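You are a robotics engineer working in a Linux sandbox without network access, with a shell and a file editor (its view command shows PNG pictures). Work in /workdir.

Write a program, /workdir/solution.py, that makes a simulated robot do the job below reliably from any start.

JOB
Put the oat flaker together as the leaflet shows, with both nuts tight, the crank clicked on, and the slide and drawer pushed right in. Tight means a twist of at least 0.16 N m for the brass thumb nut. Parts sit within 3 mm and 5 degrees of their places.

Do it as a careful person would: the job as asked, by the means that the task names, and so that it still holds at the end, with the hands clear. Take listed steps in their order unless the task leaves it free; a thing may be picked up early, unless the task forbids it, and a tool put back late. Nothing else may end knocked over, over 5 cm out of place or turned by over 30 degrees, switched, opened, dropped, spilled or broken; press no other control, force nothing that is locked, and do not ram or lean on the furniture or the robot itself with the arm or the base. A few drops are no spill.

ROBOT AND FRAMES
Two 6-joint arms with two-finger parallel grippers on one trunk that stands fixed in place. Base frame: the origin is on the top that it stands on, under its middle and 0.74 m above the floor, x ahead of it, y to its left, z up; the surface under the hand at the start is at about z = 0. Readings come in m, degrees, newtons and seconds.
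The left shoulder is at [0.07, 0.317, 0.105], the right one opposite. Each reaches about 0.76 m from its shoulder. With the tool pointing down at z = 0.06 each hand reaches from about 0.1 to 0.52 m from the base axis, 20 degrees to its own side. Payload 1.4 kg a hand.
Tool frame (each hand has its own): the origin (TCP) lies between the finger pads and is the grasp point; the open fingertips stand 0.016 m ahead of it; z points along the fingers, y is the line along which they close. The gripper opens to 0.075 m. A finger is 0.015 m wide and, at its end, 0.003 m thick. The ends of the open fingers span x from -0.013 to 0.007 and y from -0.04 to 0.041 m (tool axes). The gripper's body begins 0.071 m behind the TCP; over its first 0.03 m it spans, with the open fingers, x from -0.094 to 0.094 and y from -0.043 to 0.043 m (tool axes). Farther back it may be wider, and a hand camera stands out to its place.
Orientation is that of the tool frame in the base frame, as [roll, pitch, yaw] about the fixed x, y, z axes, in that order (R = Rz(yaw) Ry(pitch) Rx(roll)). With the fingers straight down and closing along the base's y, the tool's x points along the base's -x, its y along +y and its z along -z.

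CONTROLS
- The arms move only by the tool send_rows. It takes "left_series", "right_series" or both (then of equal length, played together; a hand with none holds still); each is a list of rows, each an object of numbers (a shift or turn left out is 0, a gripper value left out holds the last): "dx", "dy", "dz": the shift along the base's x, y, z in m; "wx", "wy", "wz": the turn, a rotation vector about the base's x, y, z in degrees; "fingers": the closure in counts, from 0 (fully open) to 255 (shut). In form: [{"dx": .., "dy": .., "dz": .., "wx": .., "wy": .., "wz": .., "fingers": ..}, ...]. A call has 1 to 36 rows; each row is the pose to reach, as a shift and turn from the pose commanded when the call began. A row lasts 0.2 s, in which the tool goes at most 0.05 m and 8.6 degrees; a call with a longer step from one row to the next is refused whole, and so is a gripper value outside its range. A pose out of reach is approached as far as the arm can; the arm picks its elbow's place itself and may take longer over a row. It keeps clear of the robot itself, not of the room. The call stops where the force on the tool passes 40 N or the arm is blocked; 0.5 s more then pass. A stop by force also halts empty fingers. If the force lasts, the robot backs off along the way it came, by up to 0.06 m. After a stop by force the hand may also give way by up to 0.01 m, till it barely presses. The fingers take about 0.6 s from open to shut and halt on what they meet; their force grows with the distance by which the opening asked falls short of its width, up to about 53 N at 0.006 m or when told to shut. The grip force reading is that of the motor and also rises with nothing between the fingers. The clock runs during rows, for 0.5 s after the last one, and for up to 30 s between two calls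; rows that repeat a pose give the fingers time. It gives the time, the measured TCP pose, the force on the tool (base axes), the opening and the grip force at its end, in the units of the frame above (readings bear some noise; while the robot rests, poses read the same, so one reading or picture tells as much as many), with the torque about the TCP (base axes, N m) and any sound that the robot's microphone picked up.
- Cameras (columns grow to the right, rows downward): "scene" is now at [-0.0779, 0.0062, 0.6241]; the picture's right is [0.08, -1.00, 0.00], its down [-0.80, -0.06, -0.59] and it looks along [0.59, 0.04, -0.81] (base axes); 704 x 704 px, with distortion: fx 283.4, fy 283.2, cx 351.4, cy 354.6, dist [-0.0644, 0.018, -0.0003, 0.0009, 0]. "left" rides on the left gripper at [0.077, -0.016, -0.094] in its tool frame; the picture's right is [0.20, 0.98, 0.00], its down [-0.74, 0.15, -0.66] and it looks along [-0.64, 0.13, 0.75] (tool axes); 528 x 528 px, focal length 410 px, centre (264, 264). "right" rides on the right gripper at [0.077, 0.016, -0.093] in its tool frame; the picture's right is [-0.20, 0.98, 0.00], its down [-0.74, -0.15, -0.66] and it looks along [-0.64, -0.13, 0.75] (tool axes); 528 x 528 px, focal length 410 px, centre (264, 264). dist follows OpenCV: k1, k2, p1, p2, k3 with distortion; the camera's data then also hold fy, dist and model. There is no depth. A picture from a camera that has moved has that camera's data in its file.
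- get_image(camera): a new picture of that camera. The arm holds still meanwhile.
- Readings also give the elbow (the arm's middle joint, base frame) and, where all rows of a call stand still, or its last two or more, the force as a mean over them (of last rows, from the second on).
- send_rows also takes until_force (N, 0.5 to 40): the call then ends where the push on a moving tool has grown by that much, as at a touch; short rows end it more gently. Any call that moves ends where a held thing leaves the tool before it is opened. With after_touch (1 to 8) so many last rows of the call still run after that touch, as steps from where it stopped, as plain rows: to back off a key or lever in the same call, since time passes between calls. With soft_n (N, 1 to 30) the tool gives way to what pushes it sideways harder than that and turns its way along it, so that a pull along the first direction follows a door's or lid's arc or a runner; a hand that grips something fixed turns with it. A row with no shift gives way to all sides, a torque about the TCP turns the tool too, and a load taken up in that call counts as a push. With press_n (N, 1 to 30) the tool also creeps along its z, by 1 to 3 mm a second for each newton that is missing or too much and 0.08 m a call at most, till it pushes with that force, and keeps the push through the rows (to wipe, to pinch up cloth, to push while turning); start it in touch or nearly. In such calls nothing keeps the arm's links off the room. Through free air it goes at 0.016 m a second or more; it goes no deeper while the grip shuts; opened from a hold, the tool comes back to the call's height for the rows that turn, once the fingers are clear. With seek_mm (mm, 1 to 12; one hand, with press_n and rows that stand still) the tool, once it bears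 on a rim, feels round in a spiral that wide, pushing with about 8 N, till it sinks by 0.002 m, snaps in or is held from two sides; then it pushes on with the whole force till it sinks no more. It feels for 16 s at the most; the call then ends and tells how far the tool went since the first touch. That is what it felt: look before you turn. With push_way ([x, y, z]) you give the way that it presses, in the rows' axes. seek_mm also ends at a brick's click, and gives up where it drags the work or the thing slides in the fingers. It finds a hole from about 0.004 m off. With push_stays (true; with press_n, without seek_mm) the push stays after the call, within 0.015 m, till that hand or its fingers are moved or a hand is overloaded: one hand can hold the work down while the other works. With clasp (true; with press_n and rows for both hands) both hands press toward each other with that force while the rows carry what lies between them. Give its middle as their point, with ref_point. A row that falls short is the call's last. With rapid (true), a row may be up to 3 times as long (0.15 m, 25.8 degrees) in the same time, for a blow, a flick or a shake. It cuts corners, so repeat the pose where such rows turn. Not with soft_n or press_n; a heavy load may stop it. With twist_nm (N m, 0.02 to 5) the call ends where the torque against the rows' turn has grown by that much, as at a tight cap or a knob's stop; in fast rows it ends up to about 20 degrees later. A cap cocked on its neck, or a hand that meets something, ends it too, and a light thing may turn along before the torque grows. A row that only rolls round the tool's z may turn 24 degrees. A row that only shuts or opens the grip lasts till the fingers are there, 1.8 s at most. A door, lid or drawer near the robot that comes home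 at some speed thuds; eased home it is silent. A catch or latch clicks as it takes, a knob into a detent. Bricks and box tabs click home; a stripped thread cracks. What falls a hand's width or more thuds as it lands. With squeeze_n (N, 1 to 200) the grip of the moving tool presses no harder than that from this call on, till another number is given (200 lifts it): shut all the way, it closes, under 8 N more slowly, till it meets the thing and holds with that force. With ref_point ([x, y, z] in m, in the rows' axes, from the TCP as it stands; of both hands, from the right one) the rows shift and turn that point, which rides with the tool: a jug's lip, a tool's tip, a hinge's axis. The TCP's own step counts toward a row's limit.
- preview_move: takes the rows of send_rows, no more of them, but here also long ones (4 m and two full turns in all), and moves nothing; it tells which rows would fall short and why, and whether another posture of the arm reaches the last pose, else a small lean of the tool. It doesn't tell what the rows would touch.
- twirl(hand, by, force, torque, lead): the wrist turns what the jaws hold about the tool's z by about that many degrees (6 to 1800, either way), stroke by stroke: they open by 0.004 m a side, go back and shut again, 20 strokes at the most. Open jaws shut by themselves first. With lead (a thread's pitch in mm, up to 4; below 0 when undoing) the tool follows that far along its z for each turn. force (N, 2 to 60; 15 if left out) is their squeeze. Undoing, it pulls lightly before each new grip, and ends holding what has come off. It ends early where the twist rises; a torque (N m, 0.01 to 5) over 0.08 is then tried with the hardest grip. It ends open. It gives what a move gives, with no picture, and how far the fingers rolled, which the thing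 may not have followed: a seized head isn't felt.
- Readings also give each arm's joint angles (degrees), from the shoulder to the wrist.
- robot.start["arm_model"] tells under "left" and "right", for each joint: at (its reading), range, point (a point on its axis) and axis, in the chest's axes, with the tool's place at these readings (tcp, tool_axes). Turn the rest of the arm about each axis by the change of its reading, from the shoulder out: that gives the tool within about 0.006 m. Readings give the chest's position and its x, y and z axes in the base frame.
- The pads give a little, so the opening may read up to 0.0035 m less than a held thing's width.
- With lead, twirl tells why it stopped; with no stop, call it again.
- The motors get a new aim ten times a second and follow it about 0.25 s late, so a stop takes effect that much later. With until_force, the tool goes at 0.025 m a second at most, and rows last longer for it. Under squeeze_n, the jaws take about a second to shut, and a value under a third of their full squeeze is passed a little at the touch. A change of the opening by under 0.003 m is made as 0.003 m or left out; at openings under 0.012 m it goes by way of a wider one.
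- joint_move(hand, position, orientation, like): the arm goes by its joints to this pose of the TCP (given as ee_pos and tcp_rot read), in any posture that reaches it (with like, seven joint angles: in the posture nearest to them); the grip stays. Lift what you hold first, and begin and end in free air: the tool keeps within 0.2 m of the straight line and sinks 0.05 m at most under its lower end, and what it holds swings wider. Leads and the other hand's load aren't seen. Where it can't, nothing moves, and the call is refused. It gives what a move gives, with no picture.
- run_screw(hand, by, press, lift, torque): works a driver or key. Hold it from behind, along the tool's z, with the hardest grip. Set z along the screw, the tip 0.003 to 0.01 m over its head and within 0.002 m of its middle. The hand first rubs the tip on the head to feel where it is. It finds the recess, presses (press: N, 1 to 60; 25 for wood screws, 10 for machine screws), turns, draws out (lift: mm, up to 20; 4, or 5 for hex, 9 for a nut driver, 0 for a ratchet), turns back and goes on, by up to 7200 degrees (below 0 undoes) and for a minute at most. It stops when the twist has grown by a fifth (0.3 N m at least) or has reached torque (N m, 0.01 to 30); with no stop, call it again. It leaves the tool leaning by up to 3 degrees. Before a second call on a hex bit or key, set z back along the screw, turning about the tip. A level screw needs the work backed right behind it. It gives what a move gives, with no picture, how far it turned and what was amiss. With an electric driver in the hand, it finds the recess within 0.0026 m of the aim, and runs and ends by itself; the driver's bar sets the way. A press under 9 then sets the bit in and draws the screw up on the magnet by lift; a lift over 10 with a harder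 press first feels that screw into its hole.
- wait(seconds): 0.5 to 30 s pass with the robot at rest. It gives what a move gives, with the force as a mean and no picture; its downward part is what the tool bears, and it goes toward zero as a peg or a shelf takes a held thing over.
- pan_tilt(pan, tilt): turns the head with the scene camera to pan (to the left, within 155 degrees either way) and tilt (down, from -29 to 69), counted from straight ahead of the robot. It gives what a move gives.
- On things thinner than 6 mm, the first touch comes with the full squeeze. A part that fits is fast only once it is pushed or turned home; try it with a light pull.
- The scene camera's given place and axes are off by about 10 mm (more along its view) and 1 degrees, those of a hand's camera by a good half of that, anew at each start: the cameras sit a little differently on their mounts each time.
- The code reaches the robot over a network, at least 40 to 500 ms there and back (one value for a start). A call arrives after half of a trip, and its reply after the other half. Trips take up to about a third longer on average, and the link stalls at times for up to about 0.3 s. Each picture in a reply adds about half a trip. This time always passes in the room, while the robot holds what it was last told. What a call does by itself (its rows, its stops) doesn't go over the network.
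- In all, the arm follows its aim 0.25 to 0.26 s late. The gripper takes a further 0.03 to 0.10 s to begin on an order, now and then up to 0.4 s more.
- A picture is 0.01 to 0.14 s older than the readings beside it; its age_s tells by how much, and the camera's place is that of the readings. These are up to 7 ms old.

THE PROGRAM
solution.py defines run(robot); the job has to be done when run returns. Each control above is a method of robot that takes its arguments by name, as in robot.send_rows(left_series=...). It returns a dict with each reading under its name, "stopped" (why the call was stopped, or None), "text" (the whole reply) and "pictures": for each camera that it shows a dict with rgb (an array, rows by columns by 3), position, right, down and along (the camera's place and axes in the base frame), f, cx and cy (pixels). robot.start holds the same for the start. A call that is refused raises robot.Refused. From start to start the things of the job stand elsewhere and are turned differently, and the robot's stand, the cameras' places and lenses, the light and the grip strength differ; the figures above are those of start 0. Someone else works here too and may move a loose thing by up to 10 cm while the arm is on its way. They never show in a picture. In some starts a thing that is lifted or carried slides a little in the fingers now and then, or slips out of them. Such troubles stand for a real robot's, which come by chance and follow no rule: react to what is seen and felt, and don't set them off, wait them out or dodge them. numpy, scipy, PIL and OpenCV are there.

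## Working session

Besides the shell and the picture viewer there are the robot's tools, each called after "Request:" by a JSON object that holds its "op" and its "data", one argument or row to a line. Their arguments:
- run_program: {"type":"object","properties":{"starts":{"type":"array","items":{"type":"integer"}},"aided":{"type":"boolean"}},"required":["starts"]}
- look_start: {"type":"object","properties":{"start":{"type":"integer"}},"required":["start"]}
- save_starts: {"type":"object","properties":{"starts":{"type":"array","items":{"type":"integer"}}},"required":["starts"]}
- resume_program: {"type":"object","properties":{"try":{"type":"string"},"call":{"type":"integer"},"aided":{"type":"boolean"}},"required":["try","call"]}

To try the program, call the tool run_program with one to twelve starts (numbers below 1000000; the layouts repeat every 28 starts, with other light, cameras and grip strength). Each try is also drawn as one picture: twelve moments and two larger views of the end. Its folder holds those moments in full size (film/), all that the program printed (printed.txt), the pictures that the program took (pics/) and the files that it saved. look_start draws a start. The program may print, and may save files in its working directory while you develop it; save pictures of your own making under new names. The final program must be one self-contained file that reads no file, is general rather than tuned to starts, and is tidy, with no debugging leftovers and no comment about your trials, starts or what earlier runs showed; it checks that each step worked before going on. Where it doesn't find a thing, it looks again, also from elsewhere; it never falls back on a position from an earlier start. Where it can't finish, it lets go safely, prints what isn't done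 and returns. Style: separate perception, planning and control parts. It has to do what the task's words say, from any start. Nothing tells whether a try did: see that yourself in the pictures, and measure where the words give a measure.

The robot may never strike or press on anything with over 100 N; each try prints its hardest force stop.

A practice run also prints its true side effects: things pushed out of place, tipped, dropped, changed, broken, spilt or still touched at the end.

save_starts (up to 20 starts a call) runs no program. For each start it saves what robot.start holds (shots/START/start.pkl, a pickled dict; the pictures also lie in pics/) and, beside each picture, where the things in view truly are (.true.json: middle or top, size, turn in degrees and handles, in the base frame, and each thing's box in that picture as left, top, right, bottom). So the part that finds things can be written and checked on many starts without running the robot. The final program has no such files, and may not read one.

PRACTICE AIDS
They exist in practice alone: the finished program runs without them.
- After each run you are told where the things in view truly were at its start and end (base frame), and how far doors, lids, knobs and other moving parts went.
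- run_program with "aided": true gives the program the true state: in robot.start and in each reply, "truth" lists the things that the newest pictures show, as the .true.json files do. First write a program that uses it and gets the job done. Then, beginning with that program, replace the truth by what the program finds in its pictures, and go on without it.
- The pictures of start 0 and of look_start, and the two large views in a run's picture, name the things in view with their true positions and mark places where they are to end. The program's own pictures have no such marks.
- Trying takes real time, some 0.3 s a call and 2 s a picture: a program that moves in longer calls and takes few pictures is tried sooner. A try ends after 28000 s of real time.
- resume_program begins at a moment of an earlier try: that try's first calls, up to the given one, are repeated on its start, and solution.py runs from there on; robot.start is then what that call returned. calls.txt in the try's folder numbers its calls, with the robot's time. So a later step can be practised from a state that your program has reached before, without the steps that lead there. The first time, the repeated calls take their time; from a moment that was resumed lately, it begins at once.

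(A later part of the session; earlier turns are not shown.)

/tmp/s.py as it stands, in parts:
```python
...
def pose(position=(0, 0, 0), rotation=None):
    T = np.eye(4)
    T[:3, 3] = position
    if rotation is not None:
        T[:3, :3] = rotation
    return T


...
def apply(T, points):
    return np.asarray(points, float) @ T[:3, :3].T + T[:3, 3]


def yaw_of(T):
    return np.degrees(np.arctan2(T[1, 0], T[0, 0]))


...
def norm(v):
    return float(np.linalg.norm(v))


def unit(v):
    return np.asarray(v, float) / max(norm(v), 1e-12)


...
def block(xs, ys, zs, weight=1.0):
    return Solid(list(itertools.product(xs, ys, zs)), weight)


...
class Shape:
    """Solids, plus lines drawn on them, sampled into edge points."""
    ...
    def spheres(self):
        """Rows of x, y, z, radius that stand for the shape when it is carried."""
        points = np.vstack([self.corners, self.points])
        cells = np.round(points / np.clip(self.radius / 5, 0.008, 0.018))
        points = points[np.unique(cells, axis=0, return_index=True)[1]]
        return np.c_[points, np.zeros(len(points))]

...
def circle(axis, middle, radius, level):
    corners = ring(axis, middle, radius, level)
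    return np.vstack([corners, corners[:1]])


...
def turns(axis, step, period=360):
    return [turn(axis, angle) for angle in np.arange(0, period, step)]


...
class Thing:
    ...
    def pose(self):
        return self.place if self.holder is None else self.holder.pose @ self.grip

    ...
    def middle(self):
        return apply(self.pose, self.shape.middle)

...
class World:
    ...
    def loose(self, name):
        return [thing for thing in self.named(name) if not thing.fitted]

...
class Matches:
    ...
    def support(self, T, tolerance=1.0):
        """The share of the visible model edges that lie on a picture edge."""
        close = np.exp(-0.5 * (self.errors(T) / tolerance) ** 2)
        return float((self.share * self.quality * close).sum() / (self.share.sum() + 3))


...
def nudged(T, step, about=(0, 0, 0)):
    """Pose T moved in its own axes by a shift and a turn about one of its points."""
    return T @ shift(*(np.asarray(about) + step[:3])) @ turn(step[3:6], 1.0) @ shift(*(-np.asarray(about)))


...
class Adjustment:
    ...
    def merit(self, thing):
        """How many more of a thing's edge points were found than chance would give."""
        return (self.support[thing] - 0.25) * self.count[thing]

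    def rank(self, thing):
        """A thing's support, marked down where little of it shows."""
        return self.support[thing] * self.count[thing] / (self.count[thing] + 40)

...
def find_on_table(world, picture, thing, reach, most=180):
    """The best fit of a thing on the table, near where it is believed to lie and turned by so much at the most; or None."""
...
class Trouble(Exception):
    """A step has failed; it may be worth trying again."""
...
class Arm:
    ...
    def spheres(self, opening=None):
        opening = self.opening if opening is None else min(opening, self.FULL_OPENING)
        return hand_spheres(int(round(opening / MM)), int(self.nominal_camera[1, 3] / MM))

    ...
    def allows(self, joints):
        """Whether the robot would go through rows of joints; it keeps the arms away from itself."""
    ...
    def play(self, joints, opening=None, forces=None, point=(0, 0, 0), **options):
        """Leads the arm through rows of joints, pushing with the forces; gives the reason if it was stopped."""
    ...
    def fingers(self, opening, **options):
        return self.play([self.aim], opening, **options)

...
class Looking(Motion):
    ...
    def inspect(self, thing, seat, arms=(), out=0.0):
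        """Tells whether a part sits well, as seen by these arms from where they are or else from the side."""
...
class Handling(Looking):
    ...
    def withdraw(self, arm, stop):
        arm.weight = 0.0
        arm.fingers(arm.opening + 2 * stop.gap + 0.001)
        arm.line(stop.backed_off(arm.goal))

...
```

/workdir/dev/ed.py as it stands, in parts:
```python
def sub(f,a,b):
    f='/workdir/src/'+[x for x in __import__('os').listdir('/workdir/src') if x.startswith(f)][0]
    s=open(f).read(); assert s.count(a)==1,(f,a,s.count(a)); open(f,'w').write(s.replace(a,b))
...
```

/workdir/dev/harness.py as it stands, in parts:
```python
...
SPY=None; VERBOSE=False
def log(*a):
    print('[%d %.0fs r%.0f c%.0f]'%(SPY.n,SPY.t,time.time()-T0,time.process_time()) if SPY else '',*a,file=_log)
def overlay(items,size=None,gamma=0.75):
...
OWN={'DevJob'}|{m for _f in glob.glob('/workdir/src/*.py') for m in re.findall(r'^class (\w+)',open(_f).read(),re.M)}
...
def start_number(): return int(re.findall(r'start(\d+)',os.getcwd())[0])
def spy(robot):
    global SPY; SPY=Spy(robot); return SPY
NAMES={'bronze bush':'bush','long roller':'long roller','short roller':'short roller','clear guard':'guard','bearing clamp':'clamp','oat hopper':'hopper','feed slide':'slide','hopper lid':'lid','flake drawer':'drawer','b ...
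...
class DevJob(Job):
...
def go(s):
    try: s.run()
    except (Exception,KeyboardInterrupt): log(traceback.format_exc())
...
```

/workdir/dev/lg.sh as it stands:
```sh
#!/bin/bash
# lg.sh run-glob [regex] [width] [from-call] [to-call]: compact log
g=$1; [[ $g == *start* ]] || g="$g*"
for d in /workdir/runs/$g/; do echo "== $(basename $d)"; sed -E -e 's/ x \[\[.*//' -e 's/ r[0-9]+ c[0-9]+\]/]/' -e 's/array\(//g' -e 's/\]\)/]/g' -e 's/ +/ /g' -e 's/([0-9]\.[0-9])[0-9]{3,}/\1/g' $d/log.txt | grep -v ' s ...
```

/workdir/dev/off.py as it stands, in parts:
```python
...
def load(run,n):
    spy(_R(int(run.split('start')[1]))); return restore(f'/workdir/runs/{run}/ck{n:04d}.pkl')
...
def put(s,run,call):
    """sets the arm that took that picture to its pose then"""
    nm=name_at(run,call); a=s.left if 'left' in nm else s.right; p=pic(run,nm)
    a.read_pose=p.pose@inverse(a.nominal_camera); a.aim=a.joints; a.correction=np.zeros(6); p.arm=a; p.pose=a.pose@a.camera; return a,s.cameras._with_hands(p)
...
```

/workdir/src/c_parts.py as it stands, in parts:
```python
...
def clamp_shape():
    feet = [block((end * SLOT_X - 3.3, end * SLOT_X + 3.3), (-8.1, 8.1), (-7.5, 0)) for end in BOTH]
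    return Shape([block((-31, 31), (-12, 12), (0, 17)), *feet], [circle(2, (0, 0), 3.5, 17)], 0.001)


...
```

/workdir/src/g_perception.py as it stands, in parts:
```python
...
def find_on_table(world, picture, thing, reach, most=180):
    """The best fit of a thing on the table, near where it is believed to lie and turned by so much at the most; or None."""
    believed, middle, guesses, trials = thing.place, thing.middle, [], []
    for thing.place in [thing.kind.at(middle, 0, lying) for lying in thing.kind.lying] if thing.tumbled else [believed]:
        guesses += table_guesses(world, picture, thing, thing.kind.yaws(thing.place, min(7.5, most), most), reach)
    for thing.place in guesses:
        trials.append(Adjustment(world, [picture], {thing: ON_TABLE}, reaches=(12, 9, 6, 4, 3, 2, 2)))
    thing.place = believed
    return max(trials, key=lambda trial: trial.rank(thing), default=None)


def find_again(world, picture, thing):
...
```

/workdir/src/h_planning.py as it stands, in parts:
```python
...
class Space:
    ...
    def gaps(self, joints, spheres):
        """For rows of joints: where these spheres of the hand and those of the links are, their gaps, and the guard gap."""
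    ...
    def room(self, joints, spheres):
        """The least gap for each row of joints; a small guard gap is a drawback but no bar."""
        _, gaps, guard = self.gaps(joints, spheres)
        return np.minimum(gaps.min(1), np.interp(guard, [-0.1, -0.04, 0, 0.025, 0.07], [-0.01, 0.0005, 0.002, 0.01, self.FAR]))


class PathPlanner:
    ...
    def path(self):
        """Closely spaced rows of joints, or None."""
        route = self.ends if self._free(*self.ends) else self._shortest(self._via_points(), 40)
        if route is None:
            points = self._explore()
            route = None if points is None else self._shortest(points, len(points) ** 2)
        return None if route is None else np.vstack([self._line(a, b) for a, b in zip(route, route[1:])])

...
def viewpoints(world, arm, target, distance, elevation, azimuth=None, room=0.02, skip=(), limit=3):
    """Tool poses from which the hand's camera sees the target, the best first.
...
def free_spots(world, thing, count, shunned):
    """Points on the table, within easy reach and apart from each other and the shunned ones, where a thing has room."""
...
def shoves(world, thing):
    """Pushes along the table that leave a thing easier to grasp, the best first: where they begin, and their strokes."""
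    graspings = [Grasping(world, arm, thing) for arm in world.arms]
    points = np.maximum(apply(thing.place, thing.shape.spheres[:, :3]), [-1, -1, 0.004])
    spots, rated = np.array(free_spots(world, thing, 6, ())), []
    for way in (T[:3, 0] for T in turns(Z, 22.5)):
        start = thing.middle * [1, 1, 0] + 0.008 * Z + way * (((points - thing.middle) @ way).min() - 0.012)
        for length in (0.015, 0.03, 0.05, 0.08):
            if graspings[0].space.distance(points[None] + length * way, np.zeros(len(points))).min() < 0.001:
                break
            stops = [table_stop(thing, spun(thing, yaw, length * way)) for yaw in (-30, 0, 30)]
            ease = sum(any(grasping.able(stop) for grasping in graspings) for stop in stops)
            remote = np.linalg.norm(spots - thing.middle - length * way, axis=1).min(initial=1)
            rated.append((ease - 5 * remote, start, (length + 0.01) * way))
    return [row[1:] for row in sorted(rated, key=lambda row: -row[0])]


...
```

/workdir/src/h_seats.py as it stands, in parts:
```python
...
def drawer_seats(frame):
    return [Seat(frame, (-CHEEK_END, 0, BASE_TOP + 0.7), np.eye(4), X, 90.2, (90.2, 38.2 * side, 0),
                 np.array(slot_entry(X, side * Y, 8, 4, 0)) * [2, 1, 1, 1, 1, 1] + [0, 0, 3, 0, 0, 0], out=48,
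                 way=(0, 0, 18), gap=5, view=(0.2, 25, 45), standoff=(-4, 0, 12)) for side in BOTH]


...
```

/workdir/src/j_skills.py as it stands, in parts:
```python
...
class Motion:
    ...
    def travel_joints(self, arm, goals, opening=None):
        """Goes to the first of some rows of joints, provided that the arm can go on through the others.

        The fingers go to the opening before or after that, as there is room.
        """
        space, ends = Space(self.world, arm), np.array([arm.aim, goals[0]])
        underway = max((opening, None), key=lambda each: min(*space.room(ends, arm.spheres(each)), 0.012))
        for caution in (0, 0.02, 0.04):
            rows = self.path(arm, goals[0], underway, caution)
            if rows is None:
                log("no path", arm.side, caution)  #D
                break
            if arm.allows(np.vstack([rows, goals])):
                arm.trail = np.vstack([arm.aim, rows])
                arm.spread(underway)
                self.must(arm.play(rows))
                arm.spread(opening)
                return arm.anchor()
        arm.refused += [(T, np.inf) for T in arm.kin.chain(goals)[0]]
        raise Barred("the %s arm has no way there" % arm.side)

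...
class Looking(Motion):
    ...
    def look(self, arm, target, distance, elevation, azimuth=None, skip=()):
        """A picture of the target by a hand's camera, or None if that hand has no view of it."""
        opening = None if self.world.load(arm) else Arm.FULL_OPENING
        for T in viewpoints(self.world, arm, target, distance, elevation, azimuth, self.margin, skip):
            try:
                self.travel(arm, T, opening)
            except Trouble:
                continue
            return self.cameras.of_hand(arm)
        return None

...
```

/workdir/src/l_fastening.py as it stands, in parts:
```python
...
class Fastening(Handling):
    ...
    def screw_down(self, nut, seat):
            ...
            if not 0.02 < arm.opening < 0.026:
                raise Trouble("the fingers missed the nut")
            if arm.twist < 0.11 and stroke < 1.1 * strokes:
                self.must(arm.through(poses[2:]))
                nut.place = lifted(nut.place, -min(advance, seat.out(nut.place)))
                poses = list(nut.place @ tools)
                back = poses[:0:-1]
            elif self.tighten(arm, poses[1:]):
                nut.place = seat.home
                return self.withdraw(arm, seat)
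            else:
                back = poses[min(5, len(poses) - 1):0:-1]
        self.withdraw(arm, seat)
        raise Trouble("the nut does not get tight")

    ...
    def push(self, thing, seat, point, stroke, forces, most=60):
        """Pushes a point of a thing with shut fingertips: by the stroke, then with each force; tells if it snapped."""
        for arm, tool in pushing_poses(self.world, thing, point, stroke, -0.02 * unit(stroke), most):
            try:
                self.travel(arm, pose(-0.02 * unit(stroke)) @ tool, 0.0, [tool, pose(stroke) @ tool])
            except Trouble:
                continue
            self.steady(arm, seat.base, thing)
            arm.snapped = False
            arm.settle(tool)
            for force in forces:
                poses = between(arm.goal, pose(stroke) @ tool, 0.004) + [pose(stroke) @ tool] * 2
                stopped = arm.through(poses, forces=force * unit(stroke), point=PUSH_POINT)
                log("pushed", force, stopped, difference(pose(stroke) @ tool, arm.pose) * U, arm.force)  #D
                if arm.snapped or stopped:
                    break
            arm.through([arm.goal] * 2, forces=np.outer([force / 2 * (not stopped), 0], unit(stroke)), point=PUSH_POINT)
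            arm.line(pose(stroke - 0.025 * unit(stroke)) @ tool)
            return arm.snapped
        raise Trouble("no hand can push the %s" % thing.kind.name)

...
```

View /workdir/view/a.png

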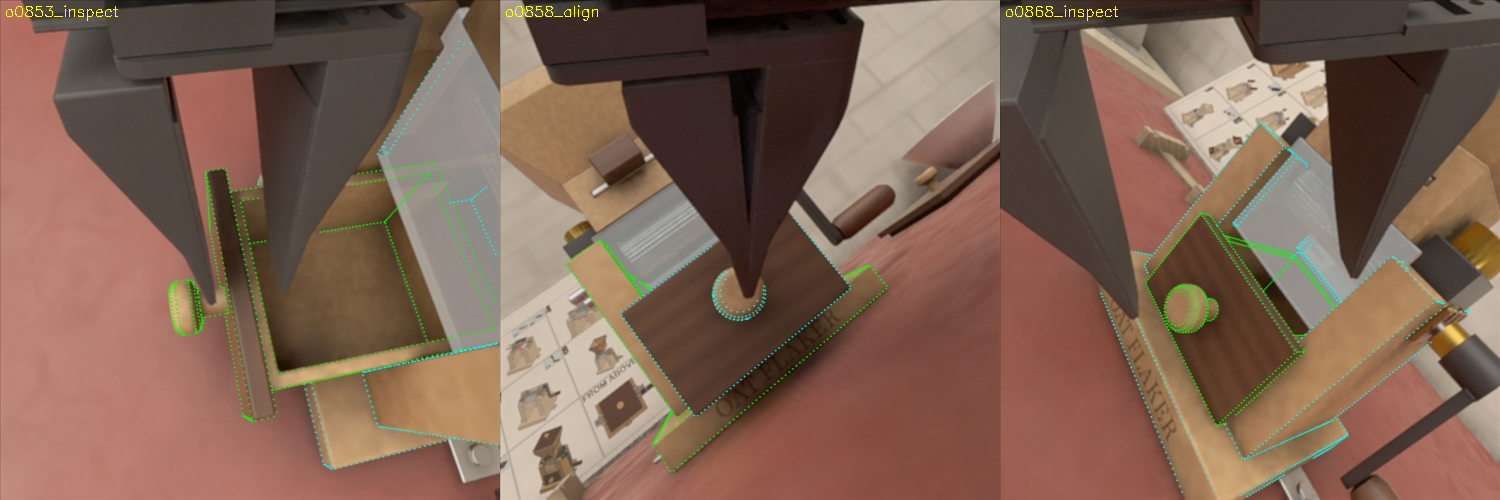

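```bash
cd /workdir; python3 - <<'E'
import glob,re,os
rows={}
for f in sorted(glob.glob('runs/0[3-5]*_start*/log.txt')):
    run=f.split('/')[1]; last='?'; n=0; tclose=0; carr=0
    for l in open(f):
        m=re.match(r'\[(\d+) (\d+)s',l)
        if ' moves ' in l: last=l.split(' moves ')[1].split(' [')[0]
        if ' closed ' in l: tclose=int(m.group(2)); carr+=1
        if 'left the tool' in l and ' call ' in l:
            rows.setdefault(int(run.split('start')[1]),[]).append('%s:%s#%d+%ds'%(run[:3],last,carr,int(m.group(2))-tclose))
for k in sorted(rows): print(k,' '.join(rows[k]))
full=sorted({int(f.split('start')[1].split('/')[0]) for f in glob.glob('runs/0[3-5]*_start*/log.txt')}); print(len(full),full)
E
```

```text
0 058:hopper#3+2s
3 037:bush#1+2s
7 037:drawer#19+41s
33 040:bush#1+4s
36 043:crank#1+34s
41 047:drawer#25+41s
43 047:bush#7+4s
46 047:bush#1+3s 047:drawer#35+38s
49 049:crank#18+2s
51 049:bush#1+3s
69 059:nut#14+268s
71 057:bush#2+1s 059:bush#3+8s
73 057:bush#2+4s 057:bush#5+4s
74 057:nut#16+4s 057:hopper#21+4s 059:bush#6+4s 059:bush#7+7s 059:clamp#16+4s
75 059:slide#17+5s
76 057:bush#2+1s 057:slide#19+1s 057:drawer#24+7s 059:bush#1+4s
77 059:bush#6+6s 059:drawer#22+44s
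55 [0, 1, 2, 3, 4, 5, 7, 9, 12, 16, 20, 24, 28, 29, 33, 34, 36, 38, 39, 40, 41, 42, 43, 44, 45, 46, 47, 48, 49, 50, 51, 52, 53, 54, 55, 56, 59, 62, 63, 66, 69, 70, 71, 72, 73, 74, 75, 76, 77, 78, 79, 80, 81, 82, 83]
```

```bash
cd /workdir; N=60 dev/lg.sh 059_start74 'clamp|CHECK|TROUBLE' 170 440 560; cat src/f_vision.py
```

```text
== 059_start74
[462 779s] CHECKPOINT back guard
[489 824s] CHECKPOINT front guard
[495 836s] fit locate clamp clamp 0.83/265
[495 836s] moves clamp [489.26 300.32 12.25] [('left', 85, [ 0.5 , -0.01, -0.87], [348.76, -57.49])]
[500 840s] fit before grasp clamp 0.83/234
[504 845s] fit sight clamp 0.81/163
[506 848s] TROUBLE left clamp an arm was stopped: stopped in row 5 (left hand): the held thing left the tool; the commanded pose is now the measured one
[513 858s] found clamp 1.06 [522.62 256.46 12.25]
[517 867s] fit locate clamp clamp 0.83/271
[517 867s] moves clamp [529.32 256.88 12.23] [('left', 85, [ 0.5 , -0.01, -0.87], [348.76, -57.49])]
[521 872s] fit before grasp clamp 0.85/232
[525 876s] fit sight clamp 0.71/163
[529 881s] fit sight clamp 0.70/163 frame 0.76/128
[531 883s] fit sight clamp 0.70/162 frame 0.76/139
[537 892s] fit inspect clamp 0.79/228 frame 0.61/117
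[537 892s] error clamp [-1.1 0.13 -0.25 0.19 1.11 -0.08]
[537 892s] CHECKPOINT left clamp
[542 898s] fit locate clamp clamp 0.86/291
[542 898s] moves clamp [414.84 340.94 12.26] [('left', 59, [ 0.64, -0.02, -0.77], [ 346.3 , -160.06])]
[546 903s] fit before grasp clamp 0.86/262
[550 908s] fit sight clamp 0.93/150
[554 919s] fit sight clamp 0.88/151 frame 0.66/230
[556 921s] fit sight clamp 0.88/151 frame 0.65/204
# =====================================================================================
# Perception: fitting shapes to the edges in pictures
# =====================================================================================


def camera_pose(data):
    u, _, vt = np.linalg.svd(np.array([data["right"], data["down"], data["along"]], float).T)
    return pose(data["position"], u @ vt)


class Picture:
    """One camera picture.  Points are given to it in the camera's own frame."""

    def __init__(self, data):
        self.pose, self.arm = camera_pose(data), None
        self.rgb = np.asarray(data["rgb"])[..., :3].astype(np.float32)
        self.size = self.rgb.shape[0]
        self.f = float(data["f"])
        self.centre = np.array([data["cx"], data["cy"]], float) - 0.5
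        if data.get("dist") is not None:
            K = np.array([[self.f, 0, self.centre[0]], [0, data["fy"], self.centre[1]], [0, 0, 1]])
            square = K.copy()
            square[1, 1] = self.f
            self.rgb = cv2.undistort(self.rgb, K, np.array(data["dist"], float), None, square)
        self.smooth = cv2.GaussianBlur(self.rgb, (0, 0), 0.6)
        self.blockers = []
        self._maps = {}

    def project(self, points):
        return points[..., :2] / np.maximum(points[..., 2:], 1e-3) * self.f + self.centre

    def rays(self, pixels):
        flat = (np.asarray(pixels, float) - self.centre) / self.f
        return np.concatenate([flat, np.ones_like(flat[..., :1])], -1)

    def inside(self, pixels, border=3):
        return ((pixels > border) & (pixels < self.size - 1 - border)).all(-1)

    def sample(self, pixels, image=None):
        grid = np.asarray(pixels, np.float32).reshape(len(pixels), -1, 2)
        image = self.smooth if image is None else image
        return cv2.remap(image, grid, None, cv2.INTER_LINEAR, borderMode=cv2.BORDER_REPLICATE)

    def tints(self):
        """Redness and yellowness of each pixel against the table round about, which has (1, 0)."""
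        logs = np.log(cv2.GaussianBlur(self.rgb, (0, 0), 0.9) + 10)
        red, yellow = logs[..., 0] - logs[..., 1], logs[..., 1] - logs[..., 2]
        reddest = red - np.abs(yellow) >= np.percentile(red - np.abs(yellow), 90)
        table = (red > 0.5 * np.median(red[reddest])) & (np.abs(yellow - np.median(yellow[reddest])) < 0.1)

        def spread(values):
            small = cv2.resize(values.astype(np.float32), None, fx=0.125, fy=0.125, interpolation=cv2.INTER_AREA)
            return cv2.resize(cv2.GaussianBlur(small, (0, 0), 3), values.shape)

        def of_table(values):
            return (spread(values * table) + 0.002 * np.median(values[table])) / (spread(table) + 0.002)

        return np.stack([red / of_table(red), yellow - of_table(yellow)], -1)

    def outline(self, shape, T, canvas=None, corner=(0, 0), scale=1.0):
        """Fills in what a shape covers, on a canvas that shows the picture from a corner on."""
        canvas = np.zeros((self.size, self.size), np.uint8) if canvas is None else canvas
        for solid in shape.solids:
            points = apply(T, solid.points)
            if points[:, 2].max() > 0.02:
                points[:, 2] = np.maximum(points[:, 2], 0.02)
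                pixels = (self.project(points) + 0.5 - corner) / scale - 0.5
                cv2.fillConvexPoly(canvas, cv2.convexHull(np.round(8 * pixels).astype(np.int32)), 1, shift=3)
        return canvas

    def on_table(self, pixels, height=0.0):
        """Where the rays through the pixels meet a level plane, in the base frame."""
        rays = self.rays(pixels) @ self.pose[:3, :3].T
        return self.pose[:3, 3] + rays * (height - self.pose[2, 3]) / np.minimum(rays[..., 2:], -1e-3)

    def edge_profiles(self, pixels, normals, reach):
        """Edge strength along each normal, in half-pixel steps out to the reach."""
        steps = np.arange(-2 * reach - 1, 2 * reach + 2) / 2
        line = pixels[:, None] + steps[:, None] * normals[:, None]
        along = (normals[:, ::-1] * [1, -1])[:, None]
        colour = sum(self.sample(line + k * along) for k in (-1.5, 0, 1.5)) / 3
        slope = np.linalg.norm(colour[:, 2:] - colour[:, :-2], axis=2)
        level = cv2.blur(colour.mean(2), (9, 1))[:, 1:-1]
        return steps[1:-1], slope / np.sqrt(level + 25) * 10

    def direction_maps(self, tolerance):
        """For 12 directions, how clearly such an edge passes within about the tolerance of each cell."""
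        if tolerance not in self._maps:
            image = cv2.GaussianBlur(self.rgb, (0, 0), 0.9)
            gx, gy = (cv2.Sobel(image, cv2.CV_32F, 1 - k, k, scale=1 / 8) for k in (0, 1))
            xx, yy, xy = (gx * gx).sum(2), (gy * gy).sum(2), (gx * gy).sum(2)
            power = np.hypot(xx - yy, 2 * xy) * 100 / (image.mean(2) + 25)
            angle = np.arctan2(2 * xy, xx - yy)
            maps = []
            for k in range(12):
                m = power / (power + 16) * np.maximum(np.cos(angle - k * np.pi / 6), 0) ** 4
                m = cv2.dilate(m.astype(np.float32), np.ones((tolerance + 1 - tolerance % 2,) * 2, np.uint8))
                maps.append(cv2.GaussianBlur(m, (0, 0), 0.4 * tolerance)[::2, ::2])
            maps = np.array(maps)
            self._maps[tolerance] = maps - 0.7 * maps.mean(0)
        return self._maps[tolerance]


def visible_edges(picture, shape, T, others=()):
    """Indices of the shape's edge points that show when it has the pose T in the camera's frame."""
    index = shape.seen_from(inverse(T)[:3, 3])
    points = apply(T, shape.points[index])
    keep = (points[:, 2] > 0.02) & picture.inside(picture.project(points))
    for other, place, grow in list(picture.blockers) + list(others):
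        back = inverse(place)
        keep[keep] = ~other.hides(back[:3, 3], apply(back, points[keep]), grow)
    return index[keep]


def edge_lines(picture, shape, T, index):
    """Pixels and unit normals of edge points, and how little each edge is foreshortened."""
    points = apply(T, shape.points[index])
    pixels = picture.project(points)
    along = picture.project(points + 1e-4 * shape.tangents[index] @ T[:3, :3].T) - pixels
    length = np.linalg.norm(along, axis=1) + 1e-12
    return pixels, along[:, ::-1] * [1, -1] / length[:, None], length * points[:, 2] / (1e-4 * picture.f)


class Matches:
    """Model edge points paired with the picture edges found near them."""

    def __init__(self, picture, shape, T, others, reach):
        self.picture = picture
        index = visible_edges(picture, shape, T, others)
        pixels, normals, stretch = edge_lines(picture, shape, T, index)
        self.points, self.normals = shape.points[index], normals
        self.share = shape.weights[index] * np.minimum(stretch, 1)
        self.targets, self.quality = pixels, np.zeros(len(index))
        if len(index) == 0:
            return
        steps, strength = picture.edge_profiles(pixels, normals, reach + 1)
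        peak = (strength[:, 1:-1] >= strength[:, :-2]) & (strength[:, 1:-1] > strength[:, 2:])
        value = strength[:, 1:-1] / (strength[:, 1:-1] + 8)
        off = steps[1:-1] / (0.6 * reach)
        if reach > 8:
            off = (steps[1:-1] - (normals @ self._common_shift(peak * value, reach))[:, None]) / 2.5
        best = np.argmax(peak * value * np.exp(-0.5 * off ** 2), axis=1)
        rows = np.arange(len(index))
        a, b, c = (strength[rows, best + k] for k in range(3))
        offset = steps[best + 1] + 0.5 * np.clip(0.5 * (a - c) / np.minimum(a - 2 * b + c, -1e-6), -1, 1)
        self.targets = pixels + offset[:, None] * normals
        self.quality = peak[rows, best] * b ** 2 / (b ** 2 + 25)

    def _common_shift(self, peaks, reach):
        """The shift in the picture that brings most of the model's edges onto peaks."""
        some = slice(None, None, len(peaks) // 300 + 1)
        near = np.max([np.roll(peaks[some], k, 1) * np.exp(-k * k / 14) for k in range(-6, 7)], axis=0)
        shifts = np.array([s for s in itertools.product(range(-reach, reach + 1), repeat=2) if np.hypot(*s) <= reach])
        columns = np.round(2 * self.normals[some] @ shifts.T).astype(int) + near.shape[1] // 2
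        score = self.share[some] @ np.take_along_axis(near, columns, 1)
        return shifts[np.argmax(score * (1 - 0.15 * (shifts ** 2).sum(1) / reach ** 2))]

    def errors(self, T):
        return ((self.picture.project(apply(T, self.points)) - self.targets) * self.normals).sum(1)

    def support(self, T, tolerance=1.0):
        """The share of the visible model edges that lie on a picture edge."""
        close = np.exp(-0.5 * (self.errors(T) / tolerance) ** 2)
        return float((self.share * self.quality * close).sum() / (self.share.sum() + 3))


class Fit:
    """Robust least squares for parameters that place shapes in pictures.

    layout(parameters) returns one (picture, shape, pose in the camera's frame, hiding shapes) per
    item.  The parameters start at zero, where they are expected within the given spreads.
    """

    EDGE_NOISE = 0.8

    def __init__(self, layout, spreads, start=None, reaches=(6, 4, 3, 2, 2)):
        spreads = np.asarray(spreads, float)
        x = np.zeros(len(spreads)) if start is None else np.array(start, float)
        for reach in reaches:
            items = layout(x)
            self.matches = [Matches(*item, reach) for item in items]
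            weight = np.concatenate([m.share * m.quality for m in self.matches]) / self.EDGE_NOISE ** 2
            errors = self._errors(items)
            slopes = np.stack([(self._errors(layout(x + 1e-3 * d)) - errors) / 1e-3 for d in np.diag(spreads)], 1)
            step = np.zeros(len(x))
            for scale in (0.6 * reach, 0.4 * reach, 0.25 * reach, 0.25 * reach):
                robust = weight / (1 + ((errors + slopes @ step) / scale) ** 2) ** 2
                normal = slopes.T @ (slopes * robust[:, None]) + np.eye(len(x))
                step = -np.linalg.solve(normal, slopes.T @ (robust * errors) + x / spreads)
            x = x + step * spreads
        self.x, self.items = x, layout(x)
        self.supports = [m.support(item[2]) for m, item in zip(self.matches, self.items)]
        self.counts = [float(m.share.sum()) for m in self.matches]

    def _errors(self, items):
        return np.concatenate([m.errors(item[2]) for m, item in zip(self.matches, items)])


def nudged(T, step, about=(0, 0, 0)):
    """Pose T moved in its own axes by a shift and a turn about one of its points."""
    return T @ shift(*(np.asarray(about) + step[:3])) @ turn(step[3:6], 1.0) @ shift(*(-np.asarray(about)))


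def slide_search(picture, shape, guesses, window, tolerance=4, others=(), keep=6):
    """Slides each guess over the picture by up to window pixels; gives the best (score, pose) pairs."""
    cells = int(window // 2)
    maps = np.pad(picture.direction_maps(tolerance), ((0, 0), (cells, cells), (cells, cells)))
    patches = np.lib.stride_tricks.sliding_window_view(maps, (2 * cells + 1,) * 2, axis=(1, 2))
    found, eyes, views = [], [], []
    for T in guesses:
        eye = unit(inverse(T)[:3, 3] - shape.middle)
        known = np.argmax(np.array(eyes) @ eye) if eyes else None
        if known is None or eyes[known] @ eye < 0.995:
            index = visible_edges(picture, shape, T, others)
            known = len(eyes)
            eyes.append(eye)
            views.append(index[::len(index) // 160 + 1])
        index = views[known]
        pixels, normals, stretch = edge_lines(picture, shape, T, index)
        share = shape.weights[index] * np.minimum(stretch, 1)
        inside = picture.inside(pixels)
        if inside.sum() < 8:
            continue
        cell = np.round(pixels[inside] / 2).astype(int)
        direction = np.round(np.arctan2(normals[inside, 1], normals[inside, 0]) * 12 / np.pi).astype(int) % 12
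        score = np.tensordot(share[inside].astype(np.float32), patches[direction, cell[:, 1], cell[:, 0]], 1)
        row, column = np.unravel_index(np.argmax(score), score.shape)
        middle = apply(T, shape.middle)
        moved = picture.rays(picture.project(middle) + 2 * (np.array([column, row]) - cells))
        found.append((score[row, column] / (share.sum() + 4), turn(np.cross(unit(middle), unit(moved)), 57.3) @ T))
    return sorted(found, key=lambda pair: -pair[0])[:keep]
```

```bash
cd /workdir; cat > /tmp/a.py <<'E'
exec(open('/workdir/dev/off.py').read())
run='059_start74'
s=load(run,489)
c=min(s.world.loose('clamp'),key=lambda t:norm(t.middle[:2]-[.489,.3]))
ims=[]
for call in (517,521):
    a,p=put(s,run,call)
    for k,ly in enumerate(c.kind.lying):
        c.place=c.kind.at(np.array([.525,.256,0]),0,ly); c.tumbled=False
        f=find_on_table(s.world,p,c,0.03)
        print(call,k,'%.2f/%d merit %.0f'%(f.support[c],f.count[c],f.merit(c)),apply(f.poses[c],c.shape.middle)*1e3,round(yaw_of(f.poses[c])),'elev',np.degrees(np.arcsin(unit(p.pose[:3,3]-c.middle)[2])).round())
        ims.append(overlay(f.fit.items,330,0.55))
cv2.imwrite('/workdir/view/a.png',np.vstack([np.hstack(ims[:3]),np.hstack(ims[3:])])[...,::-1])
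E
python3 /tmp/a.py
```

```text
517 0 0.83/271 merit 157 [529.09 254.79  12.23] 143 elev 48.0
517 1 0.71/394 merit 183 [529.49 254.85  12.25] 142 elev 48.0
517 2 0.39/305 merit 44 [529.34 255.62  12.  ] -37 elev 48.0
521 0 0.60/221 merit 77 [539.42 247.95  12.25] 143 elev 33.0
521 1 0.67/351 merit 148 [529.94 255.18  12.25] 143 elev 33.0
521 2 0.28/264 merit 7 [539.45 268.05  12.01] -122 elev 33.0
```

View /workdir/view/a.png

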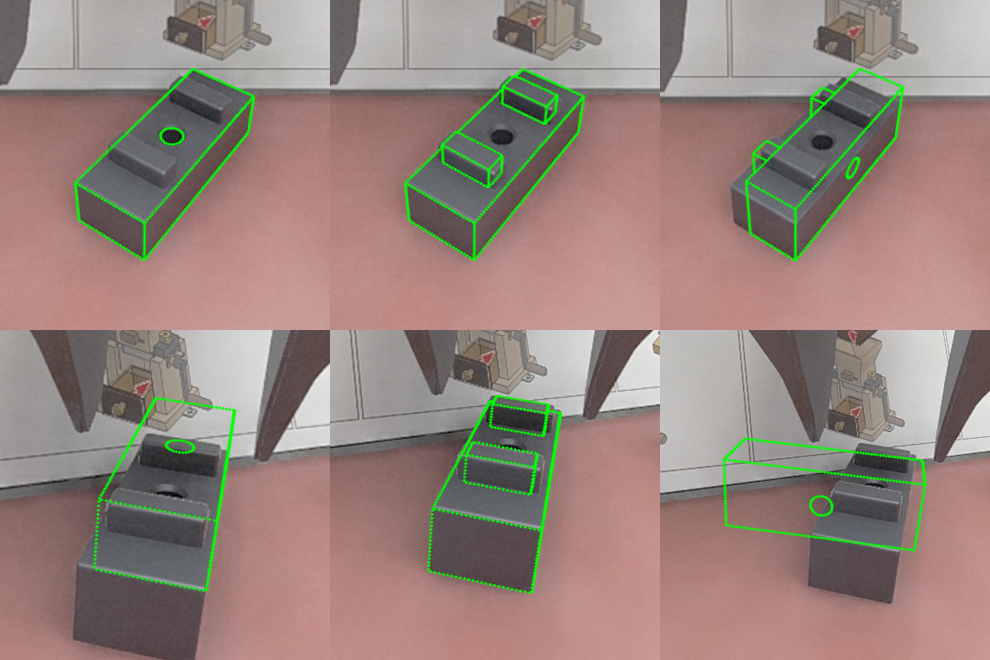

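```bash
cd /workdir; cat dev/drops.py; cat dev/full.py; cat dev/loader.py; cat > /tmp/a.py <<'E'
exec(open('/workdir/dev/off.py').read())
run='059_start74'
s=load(run,489)
c=min(s.world.loose('clamp'),key=lambda t:norm(t.middle[:2]-[.489,.3]))
def shape(L,W,H,X0,r):
    feet=[block((end*X0-W,end*X0+W),(-L,L),(-H,0)) for end in BOTH]
    return Shape([block((-31,31),(-12,12),(0,17)),*feet],[circle(2,(0,0),3.5,17),circle(2,(0,0),r,0)],0.001)
base={}
for call in (517,521):
    a,p=put(s,run,call); c.place=c.kind.at(np.array([.529,.255,0]),142,c.kind.lying[1]); c.tumbled=False
    f=find_on_table(s.world,p,c,0.01,5); base[call]=(p,f.fit.items[0][2])
def score(v):
    sh=shape(*v); t=0
    for p,T in base.values():
        f=Fit(lambda x:[(p,sh,nudged(T,x,sh.middle),())],[.001]*3+[.3]*3,reaches=(3,2,2)); t+=f.supports[0]
    return t/2
v=np.array([10,3.3,7.5,15.55,3.5]); best=score(v)
for it in range(3):
    for k in range(5):
        for d in (-.8,-.4,-.2,.2,.4,.8):
            w=v.copy(); w[k]+=d; sc=score(w)
            if sc>best: best,v=sc,w
    print(v,best)
E
python3 /tmp/a.py
```

```text
exec(open('/workdir/dev/harness.py').read())
def drop(s,name,rng):
    w=s.world; th=s.loose_parts(name)[0]; s.locate(th)
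    mv=s.approach(th,lambda: cheapest_moves([Grasping(w,a,th) for a in w.arms],table_stop(th,th.place),table_halts(w,th,th.kind.halting)))
    s.pick(th,mv[0]); a=th.holder
    spots=free_spots(w,th,3,())
    for _ in range(3000):
        R=pose(rotation=Rotation.random(random_state=rng.integers(1e9)).as_matrix())
        if R[2,2]>.1: continue
        P=pose(spots[rng.integers(len(spots))]+[0,0,.11+.05*rng.random()]-apply(R,th.shape.middle))@R; T=P@inverse(th.grip)
        q,sl=a.kin.solve([T])
        if sl[0]>5 and Space(w,a).room(q,s.carried_spheres(a))[0]>.03:
            try: s.travel(a,T); break
            except Barred: pass
    log('DROP',name,th.middle*1e3,th.pose[2,:3]); a.fingers(.075); s.still_held()
    if th in w.things: a.weight,th.place,th.holder=0.,th.pose,None; w.lose(th)
def run(robot):
    s=DevJob(spy(robot)); s.survey(); rng=np.random.default_rng(start_number()); w=s.world
    for name in (['drawer','slide','hopper']*2)[start_number()%3:][:3]:
        try: drop(s,name,rng)
        except Exception: log('NODROP',traceback.format_exc()); continue
        for attempt in range(5):
            try:
                held=s.still_held()
                if held: s.set_aside(held)
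                s.find_lost(); th=s.loose_parts(name)[0]; s.locate(th); log('LIES',name,th.middle*1e3,th.place[2,:3])
                if th.askew:
                    st=s.fetch(th,table_halts(w,th,th.kind.halting)); s.put_down(th,st); s.locate(th)
                log('RECOVERED',name,th.place[2,:3]); break
            except Exception: log('TROUBLE',name,sys.exc_info()[1] if isinstance(sys.exc_info()[1],Trouble) else 'BUG '+traceback.format_exc())
    s.stand_clear(); log('END')
exec(open('/workdir/dev/harness.py').read())
def run(robot):
    go(DevJob(spy(robot)))
    import resource; log('mem',resource.getrusage(resource.RUSAGE_SELF).ru_maxrss//1024)
exec(open('/workdir/dev/exp1.py').read())
[ 9.8   2.7   7.3  15.75  3.1 ] 0.8206810612629145
[ 9.8   2.7   7.1  15.95  3.1 ] 0.8218668318380389
[ 9.8   2.7   6.9  15.95  3.3 ] 0.8241305302493503
```

```bash
cd /workdir; cat dev/ed.py; sed -n 60,127p src/b_shapes.py
```

```text
def sub(f,a,b):
    f='/workdir/src/'+[x for x in __import__('os').listdir('/workdir/src') if x.startswith(f)][0]
    s=open(f).read(); assert s.count(a)==1,(f,a,s.count(a)); open(f,'w').write(s.replace(a,b))
def span(f,a,b,new):
    """replace from a up to (not including) b; b=None: to the end"""
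    f='/workdir/src/'+[x for x in __import__('os').listdir('/workdir/src') if x.startswith(f)][0]
    s=open(f).read(); assert s.count(a)==1,(f,a,s.count(a)); i=s.index(a); j=len(s) if b is None else s.index(b,i+1); open(f,'w').write(s[:i]+new+s[j:])
        for a, b, n1, n2, weight in edges:
            n = max(1, int(round(norm(b - a) / spacing)))
            share = weight * min(1.0, norm(b - a) / n / spacing)
            rows += [np.r_[a + (b - a) * (i + 0.5) / n, unit(b - a), n1, n2, share] for i in range(n)]
        rows = np.array(rows).reshape(-1, 13)
        rows = rows[self._on_crease(rows[:, :3], rows[:, 3:6], rows[:, 6:9], rows[:, 9:12])]
        self.points, self.tangents, self.weights = rows[:, :3], rows[:, 3:6], rows[:, 12]
        self.normals = rows[:, 6:12].reshape(-1, 2, 3)
        self.smooth = (self.normals[:, 0] * self.normals[:, 1]).sum(1) > 0.92

    def depth(self, points):
        """Roughly how far outside the shape the points are; negative inside."""
        heights = points @ self.planes[:, :3].T + self.planes[:, 3]
        return np.maximum.reduceat(heights, self.first_plane, axis=1).min(1)

    def distance(self, points):
        """Like depth, but close to the true distance off edges and corners too."""
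        heights = np.maximum.reduceat(points @ self.planes[:, :3].T + self.planes[:, 3], self.first_plane, axis=1)
        beyond = np.maximum(np.maximum(self.boxes[:, 0] - points[:, None], points[:, None] - self.boxes[:, 1]), 0)
        return np.where(heights > 0, np.maximum(heights, np.sqrt((beyond * beyond).sum(2))), heights).min(1)

    def spheres(self):
        """Rows of x, y, z, radius that stand for the shape when it is carried."""
        points = np.vstack([self.corners, self.points])
        cells = np.round(points / np.clip(self.radius / 5, 0.008, 0.018))
        points = points[np.unique(cells, axis=0, return_index=True)[1]]
        return np.c_[points, np.zeros(len(points))]

    def _on_crease(self, points, tangents, n1, n2):
        """Drops the edge points that are buried, or that lie on a flat joint of two solids."""
        if len(points) == 0:
            return np.zeros(0, bool)
        across = np.cross(tangents, n1)
        angles = (np.arange(24) + 0.37) * np.pi / 12
        filled = sum(self.depth(points + 5e-5 * (np.cos(a) * n1 + np.sin(a) * across)) < 0 for a in angles)
        shallow = (n1 * n2).sum(1) > 0.92
        return (filled < 24) & ((filled != 12) | shallow) | (np.abs(n1).sum(1) == 0)

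    def hides(self, eye, points, grow=0.0):
        """Which of the points are behind the shape as seen from the eye, both in its own frame."""
        rays = points - eye
        length = np.linalg.norm(rays, axis=1)
        to_middle = self.middle - eye
        along = rays @ to_middle / length
        near = (to_middle @ to_middle - along ** 2 < (self.radius + grow) ** 2) & (length > along - self.radius)
        hidden = np.zeros(len(points), bool)
        if near.any():
            height = self.planes[:, :3] @ eye + self.planes[:, 3] - grow + 4e-5
            slope = (rays[near] / length[near, None]) @ self.planes[:, :3].T
            reach = -height / np.where(np.abs(slope) < 1e-9, 1e-9, slope)
            enter = np.maximum.reduceat(np.where(slope <= -1e-9, reach, 0), self.first_plane, axis=1)
            leave = np.minimum.reduceat(np.where(slope > -1e-9, reach, 9), self.first_plane, axis=1)
            hidden[near] = ((enter < leave) & (enter < length[near, None] - 3e-4)).any(1)
        return hidden

    def seen_from(self, eye):
        """Indices of the edge points that the shape itself leaves visible from the eye."""
        facing = np.einsum("nkj,nj->nk", self.normals, eye - self.points) > 0
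        drawn = ~self.normals.any(axis=(1, 2))
        index = np.flatnonzero(np.where(self.smooth, facing[:, 0] != facing[:, 1], facing.any(1) | drawn))
        return index[~self.hides(eye, self.points[index])]


def merged(members):
    """One shape out of pairs of a shape and its pose."""
    return Shape([Solid(apply(T, solid.points) / MM, solid.weight) for shape, T in members for solid in shape.solids],
                 spacing=0.003)
```

```bash
cd /workdir; cat > /tmp/e.py <<'E'
exec(open('/workdir/dev/ed.py').read())
sub('c_','''    feet = [block((end * SLOT_X - 3.3, end * SLOT_X + 3.3), (-8.1, 8.1), (-7.5, 0)) for end in BOTH]
    return Shape([block((-31, 31), (-12, 12), (0, 17)), *feet], [circle(2, (0, 0), 3.5, 17)], 0.001)''',
'''    tongues = [block((12.9 * end, 18.6 * end), (-9.9, 9.9), (-7.5, 0)) for end in BOTH]
    return Shape([block((-31, 31), (-12, 12), (0, 17)), *tongues], [circle(2, (0, 0), 3.5, z) for z in (0, 17)], 0.001)''')
sub('j_','''        for T in viewpoints(self.world, arm, target, distance, elevation, azimuth, self.margin, skip):
            try:''','''        views = (viewpoints(self.world, arm, target, distance * farther, elevation, azimuth, self.margin, skip)
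                 for farther in (1.0, 1.5))
        for T in next(filter(None, views), []):
            try:''')
sub('j_','''        underway = max((opening, None), key=lambda each: min(*space.room(ends, arm.spheres(each)), 0.012))
''','''        early, late = (space.room(ends, arm.spheres(each)) for each in (opening, None))
        underway = opening if min(early[0] - 0.004, early[1], 0.012) >= min(*late, 0.012) else None
''')
sub('h_pl','''    spots, rated = np.array(free_spots(world, thing, 6, ())), []
    for way in (T[:3, 0] for T in turns(Z, 22.5)):
        start = thing.middle * [1, 1, 0] + 0.008 * Z + way * (((points - thing.middle) @ way).min() - 0.012)
''','''    spots, rated = np.array(free_spots(world, thing, 6, ())), []
    tall = apply(thing.place, thing.shape.points)
    tall = tall[tall[:, 2] > 0.007]
    middle = (tall.min(0) + tall.max(0)) / 2
    for way in (T[:3, 0] for T in turns(Z, 22.5)):
        start = middle * [1, 1, 0] + 0.008 * Z + way * (((tall - middle) @ way).min() - 0.012)
''')
sub('h_pl','''        return np.minimum(gaps.min(1), np.interp(guard, [-0.1, -0.04, 0, 0.025, 0.07], [-0.01, 0.0005, 0.002, 0.01, self.FAR]))''',
'''        guard = np.interp(guard, [-0.1, -0.04, 0, 0.025, 0.07], [-0.01, 0.0005, 0.002, 0.01, self.FAR])
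        return np.minimum(gaps.min(1), guard)''')
sub('h_se','way=(0, 0, 18), gap=5','way=(0, 0, 23), gap=5')
sub('l_','''                if arm.snapped or stopped:
                    break
''','''                if arm.snapped or stopped or norm(arm.force) > force + 18:
                    break
''')
sub('l_','''                nut.place = seat.home
                return self.withdraw(arm, seat)
''','''                early, nut.place = seat.out(nut.place) > 0.0025, seat.home
                log("tight", early)  #D
                self.withdraw(arm, seat)
                if early and not self.inspect(nut, seat):
                    raise Trouble("the nut binds before it is down")
                return
''')
E
python3 /tmp/e.py; grep -c . src/*.py >/dev/null; for d in runs/059*; do awk '/ strokes /{n=0} / stroke /{n++} /CHECKPOINT (left|right) nut/{printf "%d ", n}' $d/log.txt; grep ' strokes ' $d/log.txt | awk '{printf "(%s) ", $7}'; echo; done
```

```text
13 21 (15) (15) (15) 

4 22 (15) (15) 
21 21 (15) (15) 
24 21 (15) (15) 
21 21 (15) (15) 
22 21 (15) (15) 
21 23 (15) (15) 
21 21 (15) (15) 
21 22 (15) (15) 
22 22 (15) (15) 
21 27 (15) (15) 
```

```bash
cd /workdir; cat > dev/slips.py <<'E'
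"""full job with deliberate drops during carries (test of the recovery)"""
exec(open('/workdir/dev/harness.py').read())
ODDS={'bush':.3,'guard':0}
class SlipJob(DevJob):
    due=None
    def persist(s,step):
        s.rng=s.__dict__.get('rng') or np.random.default_rng(start_number()+1000)
        s.due=step.name if not step.done and s.rng.random()<ODDS.get(step.name,.5) else None
        DevJob.persist(s,step)
    def travel_joints(s,arm,goals,opening=None):
        th=s.world.load(arm)
        if th is not None and th.kind.name==s.due:
            rows=s.path(arm,goals[0],None,0)
            if rows is not None and arm.allows(np.vstack([rows,goals])):
                s.due=None; k=int(s.rng.integers(1,len(rows))) if len(rows)>1 else 1
                wide=arm.opening+.012
                arm.play(rows[:min(k+2,len(rows))],np.array([0.]*(k-1)+[wide]*3)[:min(k+2,len(rows))],squeeze_n=200)
                log('DROP',th.kind.name,k,len(rows),th.middle*1e3)
                arm.fingers(wide+.01); arm.fingers(0)
                raise Trouble('let fall')
        return DevJob.travel_joints(s,arm,goals,opening)
    def locate(s,thing,*a):
        was=thing.tumbled; DevJob.locate(s,thing,*a)
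        if was:
            tr=[t for t in SPY.last_truth if NAMES.get(t['name'])==thing.kind.name]
            t=min(tr,key=lambda t:norm(np.array(t['centre'])-thing.middle),default=None)
            log('LIES',thing.kind.name,thing.middle*1e3,'tilt %.0f'%np.degrees(np.arccos(np.clip(thing.place[2,:3]@thing.kind.lying[0][2,:3],-1,1))),'true',t and (np.array(t['centre'])*1e3,t.get('tilt')))
OWN.add('SlipJob')
def run(robot):
    go(SlipJob(spy(robot)))
E
cat > /tmp/e.py <<'E'
exec(open('/workdir/dev/ed.py').read())
sub('g_p','''    thing.place = believed
    return max(trials, key=lambda trial: trial.rank(thing), default=None)
''','''    thing.place = believed
    if thing.tumbled: log("trials", thing.kind.name, [(int(np.argmax([t.poses[thing][2, :3] @ T[2, :3] for T in thing.kind.lying])), round(t.support[thing], 2), round(t.count[thing]), round(float(((t.fit.x[:6] / HAND_SPREADS) ** 2).sum()))) for t in sorted(trials, key=lambda t: -t.merit(thing))[:6]])  #D
    return max(trials, key=lambda trial: trial.merit(thing) if thing.tumbled else trial.rank(thing), default=None)
''')
E
python3 /tmp/e.py; cp dev/slips.py dev/exp1.py; cp dev/loader.py solution.py; timeout 560 python3 dev/feas.py all 2>&1 | tail -32 | cut -c1-200
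```

```text
0 y+0.04 bu:ll bu:l bu:l bu:l sh:l lo:l gu:l gu:l cl:l cl:l nu:l nu:r cr:? ho:l sl:rl dr:rr li:r 6s
1 y+0.07 bu:l bu:l bu:ll bu:r sh:l lo:l gu:l gu:l cl:l cl:? nu:l nu:l cr:rr ho:r sl:rl dr:rr li:r 7s
2 y-0.04 bu:l bu:lr bu:l bu:l sh:l lo:l gu:r gu:r cl:l cl:l nu:l nu:r cr:? ho:rl sl:r dr:rl li:r 5s
3 y+0.00 bu:l bu:r bu:l bu:l sh:l lo:l gu:l gu:l cl:l cl:l nu:l nu:r cr:? ho:r sl:rl dr:r li:r 4s
4 y+0.11 bu:ll bu:l bu:l bu:l sh:l lo:l gu:l gu:l cl:l cl:l nu:l nu:l cr:? ho:rr sl:rl dr:r li:r 5s
5 y-0.00 bu:l bu:r bu:l bu:l sh:l lo:l gu:l gu:l cl:l cl:l nu:l nu:r cr:? ho:rl sl:r dr:rr li:r 4s
6 y+0.01 bu:l bu:r bu:l bu:l sh:l lo:l gu:l gu:l cl:l cl:? nu:l nu:r cr:rr ho:r sl:rl dr:rr li:r 5s
7 y-0.10 bu:r bu:rr bu:r bu:r sh:l lo:l gu:l gu:l cl:r cl:lr nu:r nu:r cr:? ho:r sl:r dr:r li:r 4s
8 y-0.00 bu:ll bu:r bu:l bu:l sh:l lo:l gu:l gu:l cl:l cl:? nu:r nu:r cr:rr ho:r sl:r dr:r li:r 5s
9 y+0.09 bu:rl bu:l bu:ll bu:? sh:l lo:l gu:l gu:l cl:l cl:l nu:l nu:l cr:rr ho:ll sl:rl dr:rl li:r 6s
10 y-0.00 bu:XX bu:r bu:l bu:lr sh:l lo:l gu:l gu:l cl:l cl:? nu:l nu:r cr:rr ho:r sl:r dr:rr li:r 6s
11 y-0.09 bu:rr bu:r bu:l bu:lr sh:l lo:l gu:l gu:l cl:l cl:lr nu:r nu:r cr:? ho:r sl:rr dr:r li:r 5s
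12 y-0.10 bu:r bu:r bu:r bu:r sh:l lo:l gu:l gu:l cl:l cl:lr nu:r nu:? cr:rr ho:r sl:rr dr:r li:r 4s
13 y-0.11 bu:rr bu:r bu:l bu:lr sh:l lo:l gu:r gu:l cl:l cl:lr nu:r nu:r cr:? ho:r sl:rr dr:r li:r 5s
14 y+0.01 bu:l bu:r bu:l bu:l sh:l lo:l gu:l gu:l cl:l cl:l nu:l nu:r cr:? ho:r sl:r dr:rr li:r 4s
15 y-0.00 bu:rl bu:lr bu:r bu:? sh:l lo:l gu:l gu:l cl:l cl:? nu:l nu:r cr:rr ho:r sl:r dr:rr li:r 6s
16 y+0.01 bu:ll bu:lr bu:r bu:l sh:l lo:l gu:l gu:l cl:l cl:? nu:l nu:r cr:rr ho:r sl:r dr:rr li:r 6s
17 y+0.01 bu:l bu:lr bu:l bu:l sh:l lo:l gu:l gu:l cl:l cl:l nu:l nu:r cr:? ho:rl sl:r dr:r li:r 4s
18 y-0.10 bu:lr bu:lr bu:lr bu:lr sh:l lo:l gu:r gu:r cl:l cl:l nu:r nu:r cr:? ho:r sl:rr dr:r li:r 6s
19 y+0.00 bu:l bu:r bu:l bu:? sh:l lo:l gu:l gu:l cl:l cl:l nu:l nu:r cr:rr ho:r sl:rl dr:r li:r 4s
20 y-0.06 bu:r bu:r bu:ll bu:r sh:l lo:l gu:l gu:l cl:l cl:l nu:r nu:r cr:? ho:r sl:r dr:r li:r 4s
21 y-0.00 bu:rl bu:r bu:l bu:? sh:l lo:l gu:l gu:l cl:l cl:l nu:l nu:r cr:rr ho:r sl:r dr:rr li:r 5s
22 y+0.00 bu:l bu:r bu:l bu:l sh:l lo:l gu:l gu:l cl:l cl:? nu:l nu:r cr:rr ho:r sl:rl dr:rr li:r 6s
23 y+0.05 bu:l bu:l bu:? bu:? sh:l lo:l gu:l gu:l cl:? cl:? nu:l nu:r cr:rr ho:r sl:r dr:r li:r 4s
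24 y+0.11 bu:ll bu:l bu:l bu:ll sh:l lo:l gu:l gu:l cl:l cl:? nu:l nu:l cr:rr ho:ll sl:rl dr:rl li:r 7s
25 y+0.05 bu:ll bu:r bu:l bu:? sh:l lo:l gu:l gu:l cl:l cl:l nu:l nu:r cr:rr ho:rl sl:r dr:rr li:r 6s
26 y+0.01 bu:l bu:rr bu:l bu:l sh:l lo:l gu:l gu:l cl:l cl:l nu:l nu:r cr:? ho:r sl:r dr:rr li:r 5s
27 y-0.09 bu:r bu:lr bu:l bu:lr sh:l lo:l gu:l gu:l cl:l cl:lr nu:r nu:r cr:? ho:r sl:rr dr:r li:r 4s
```

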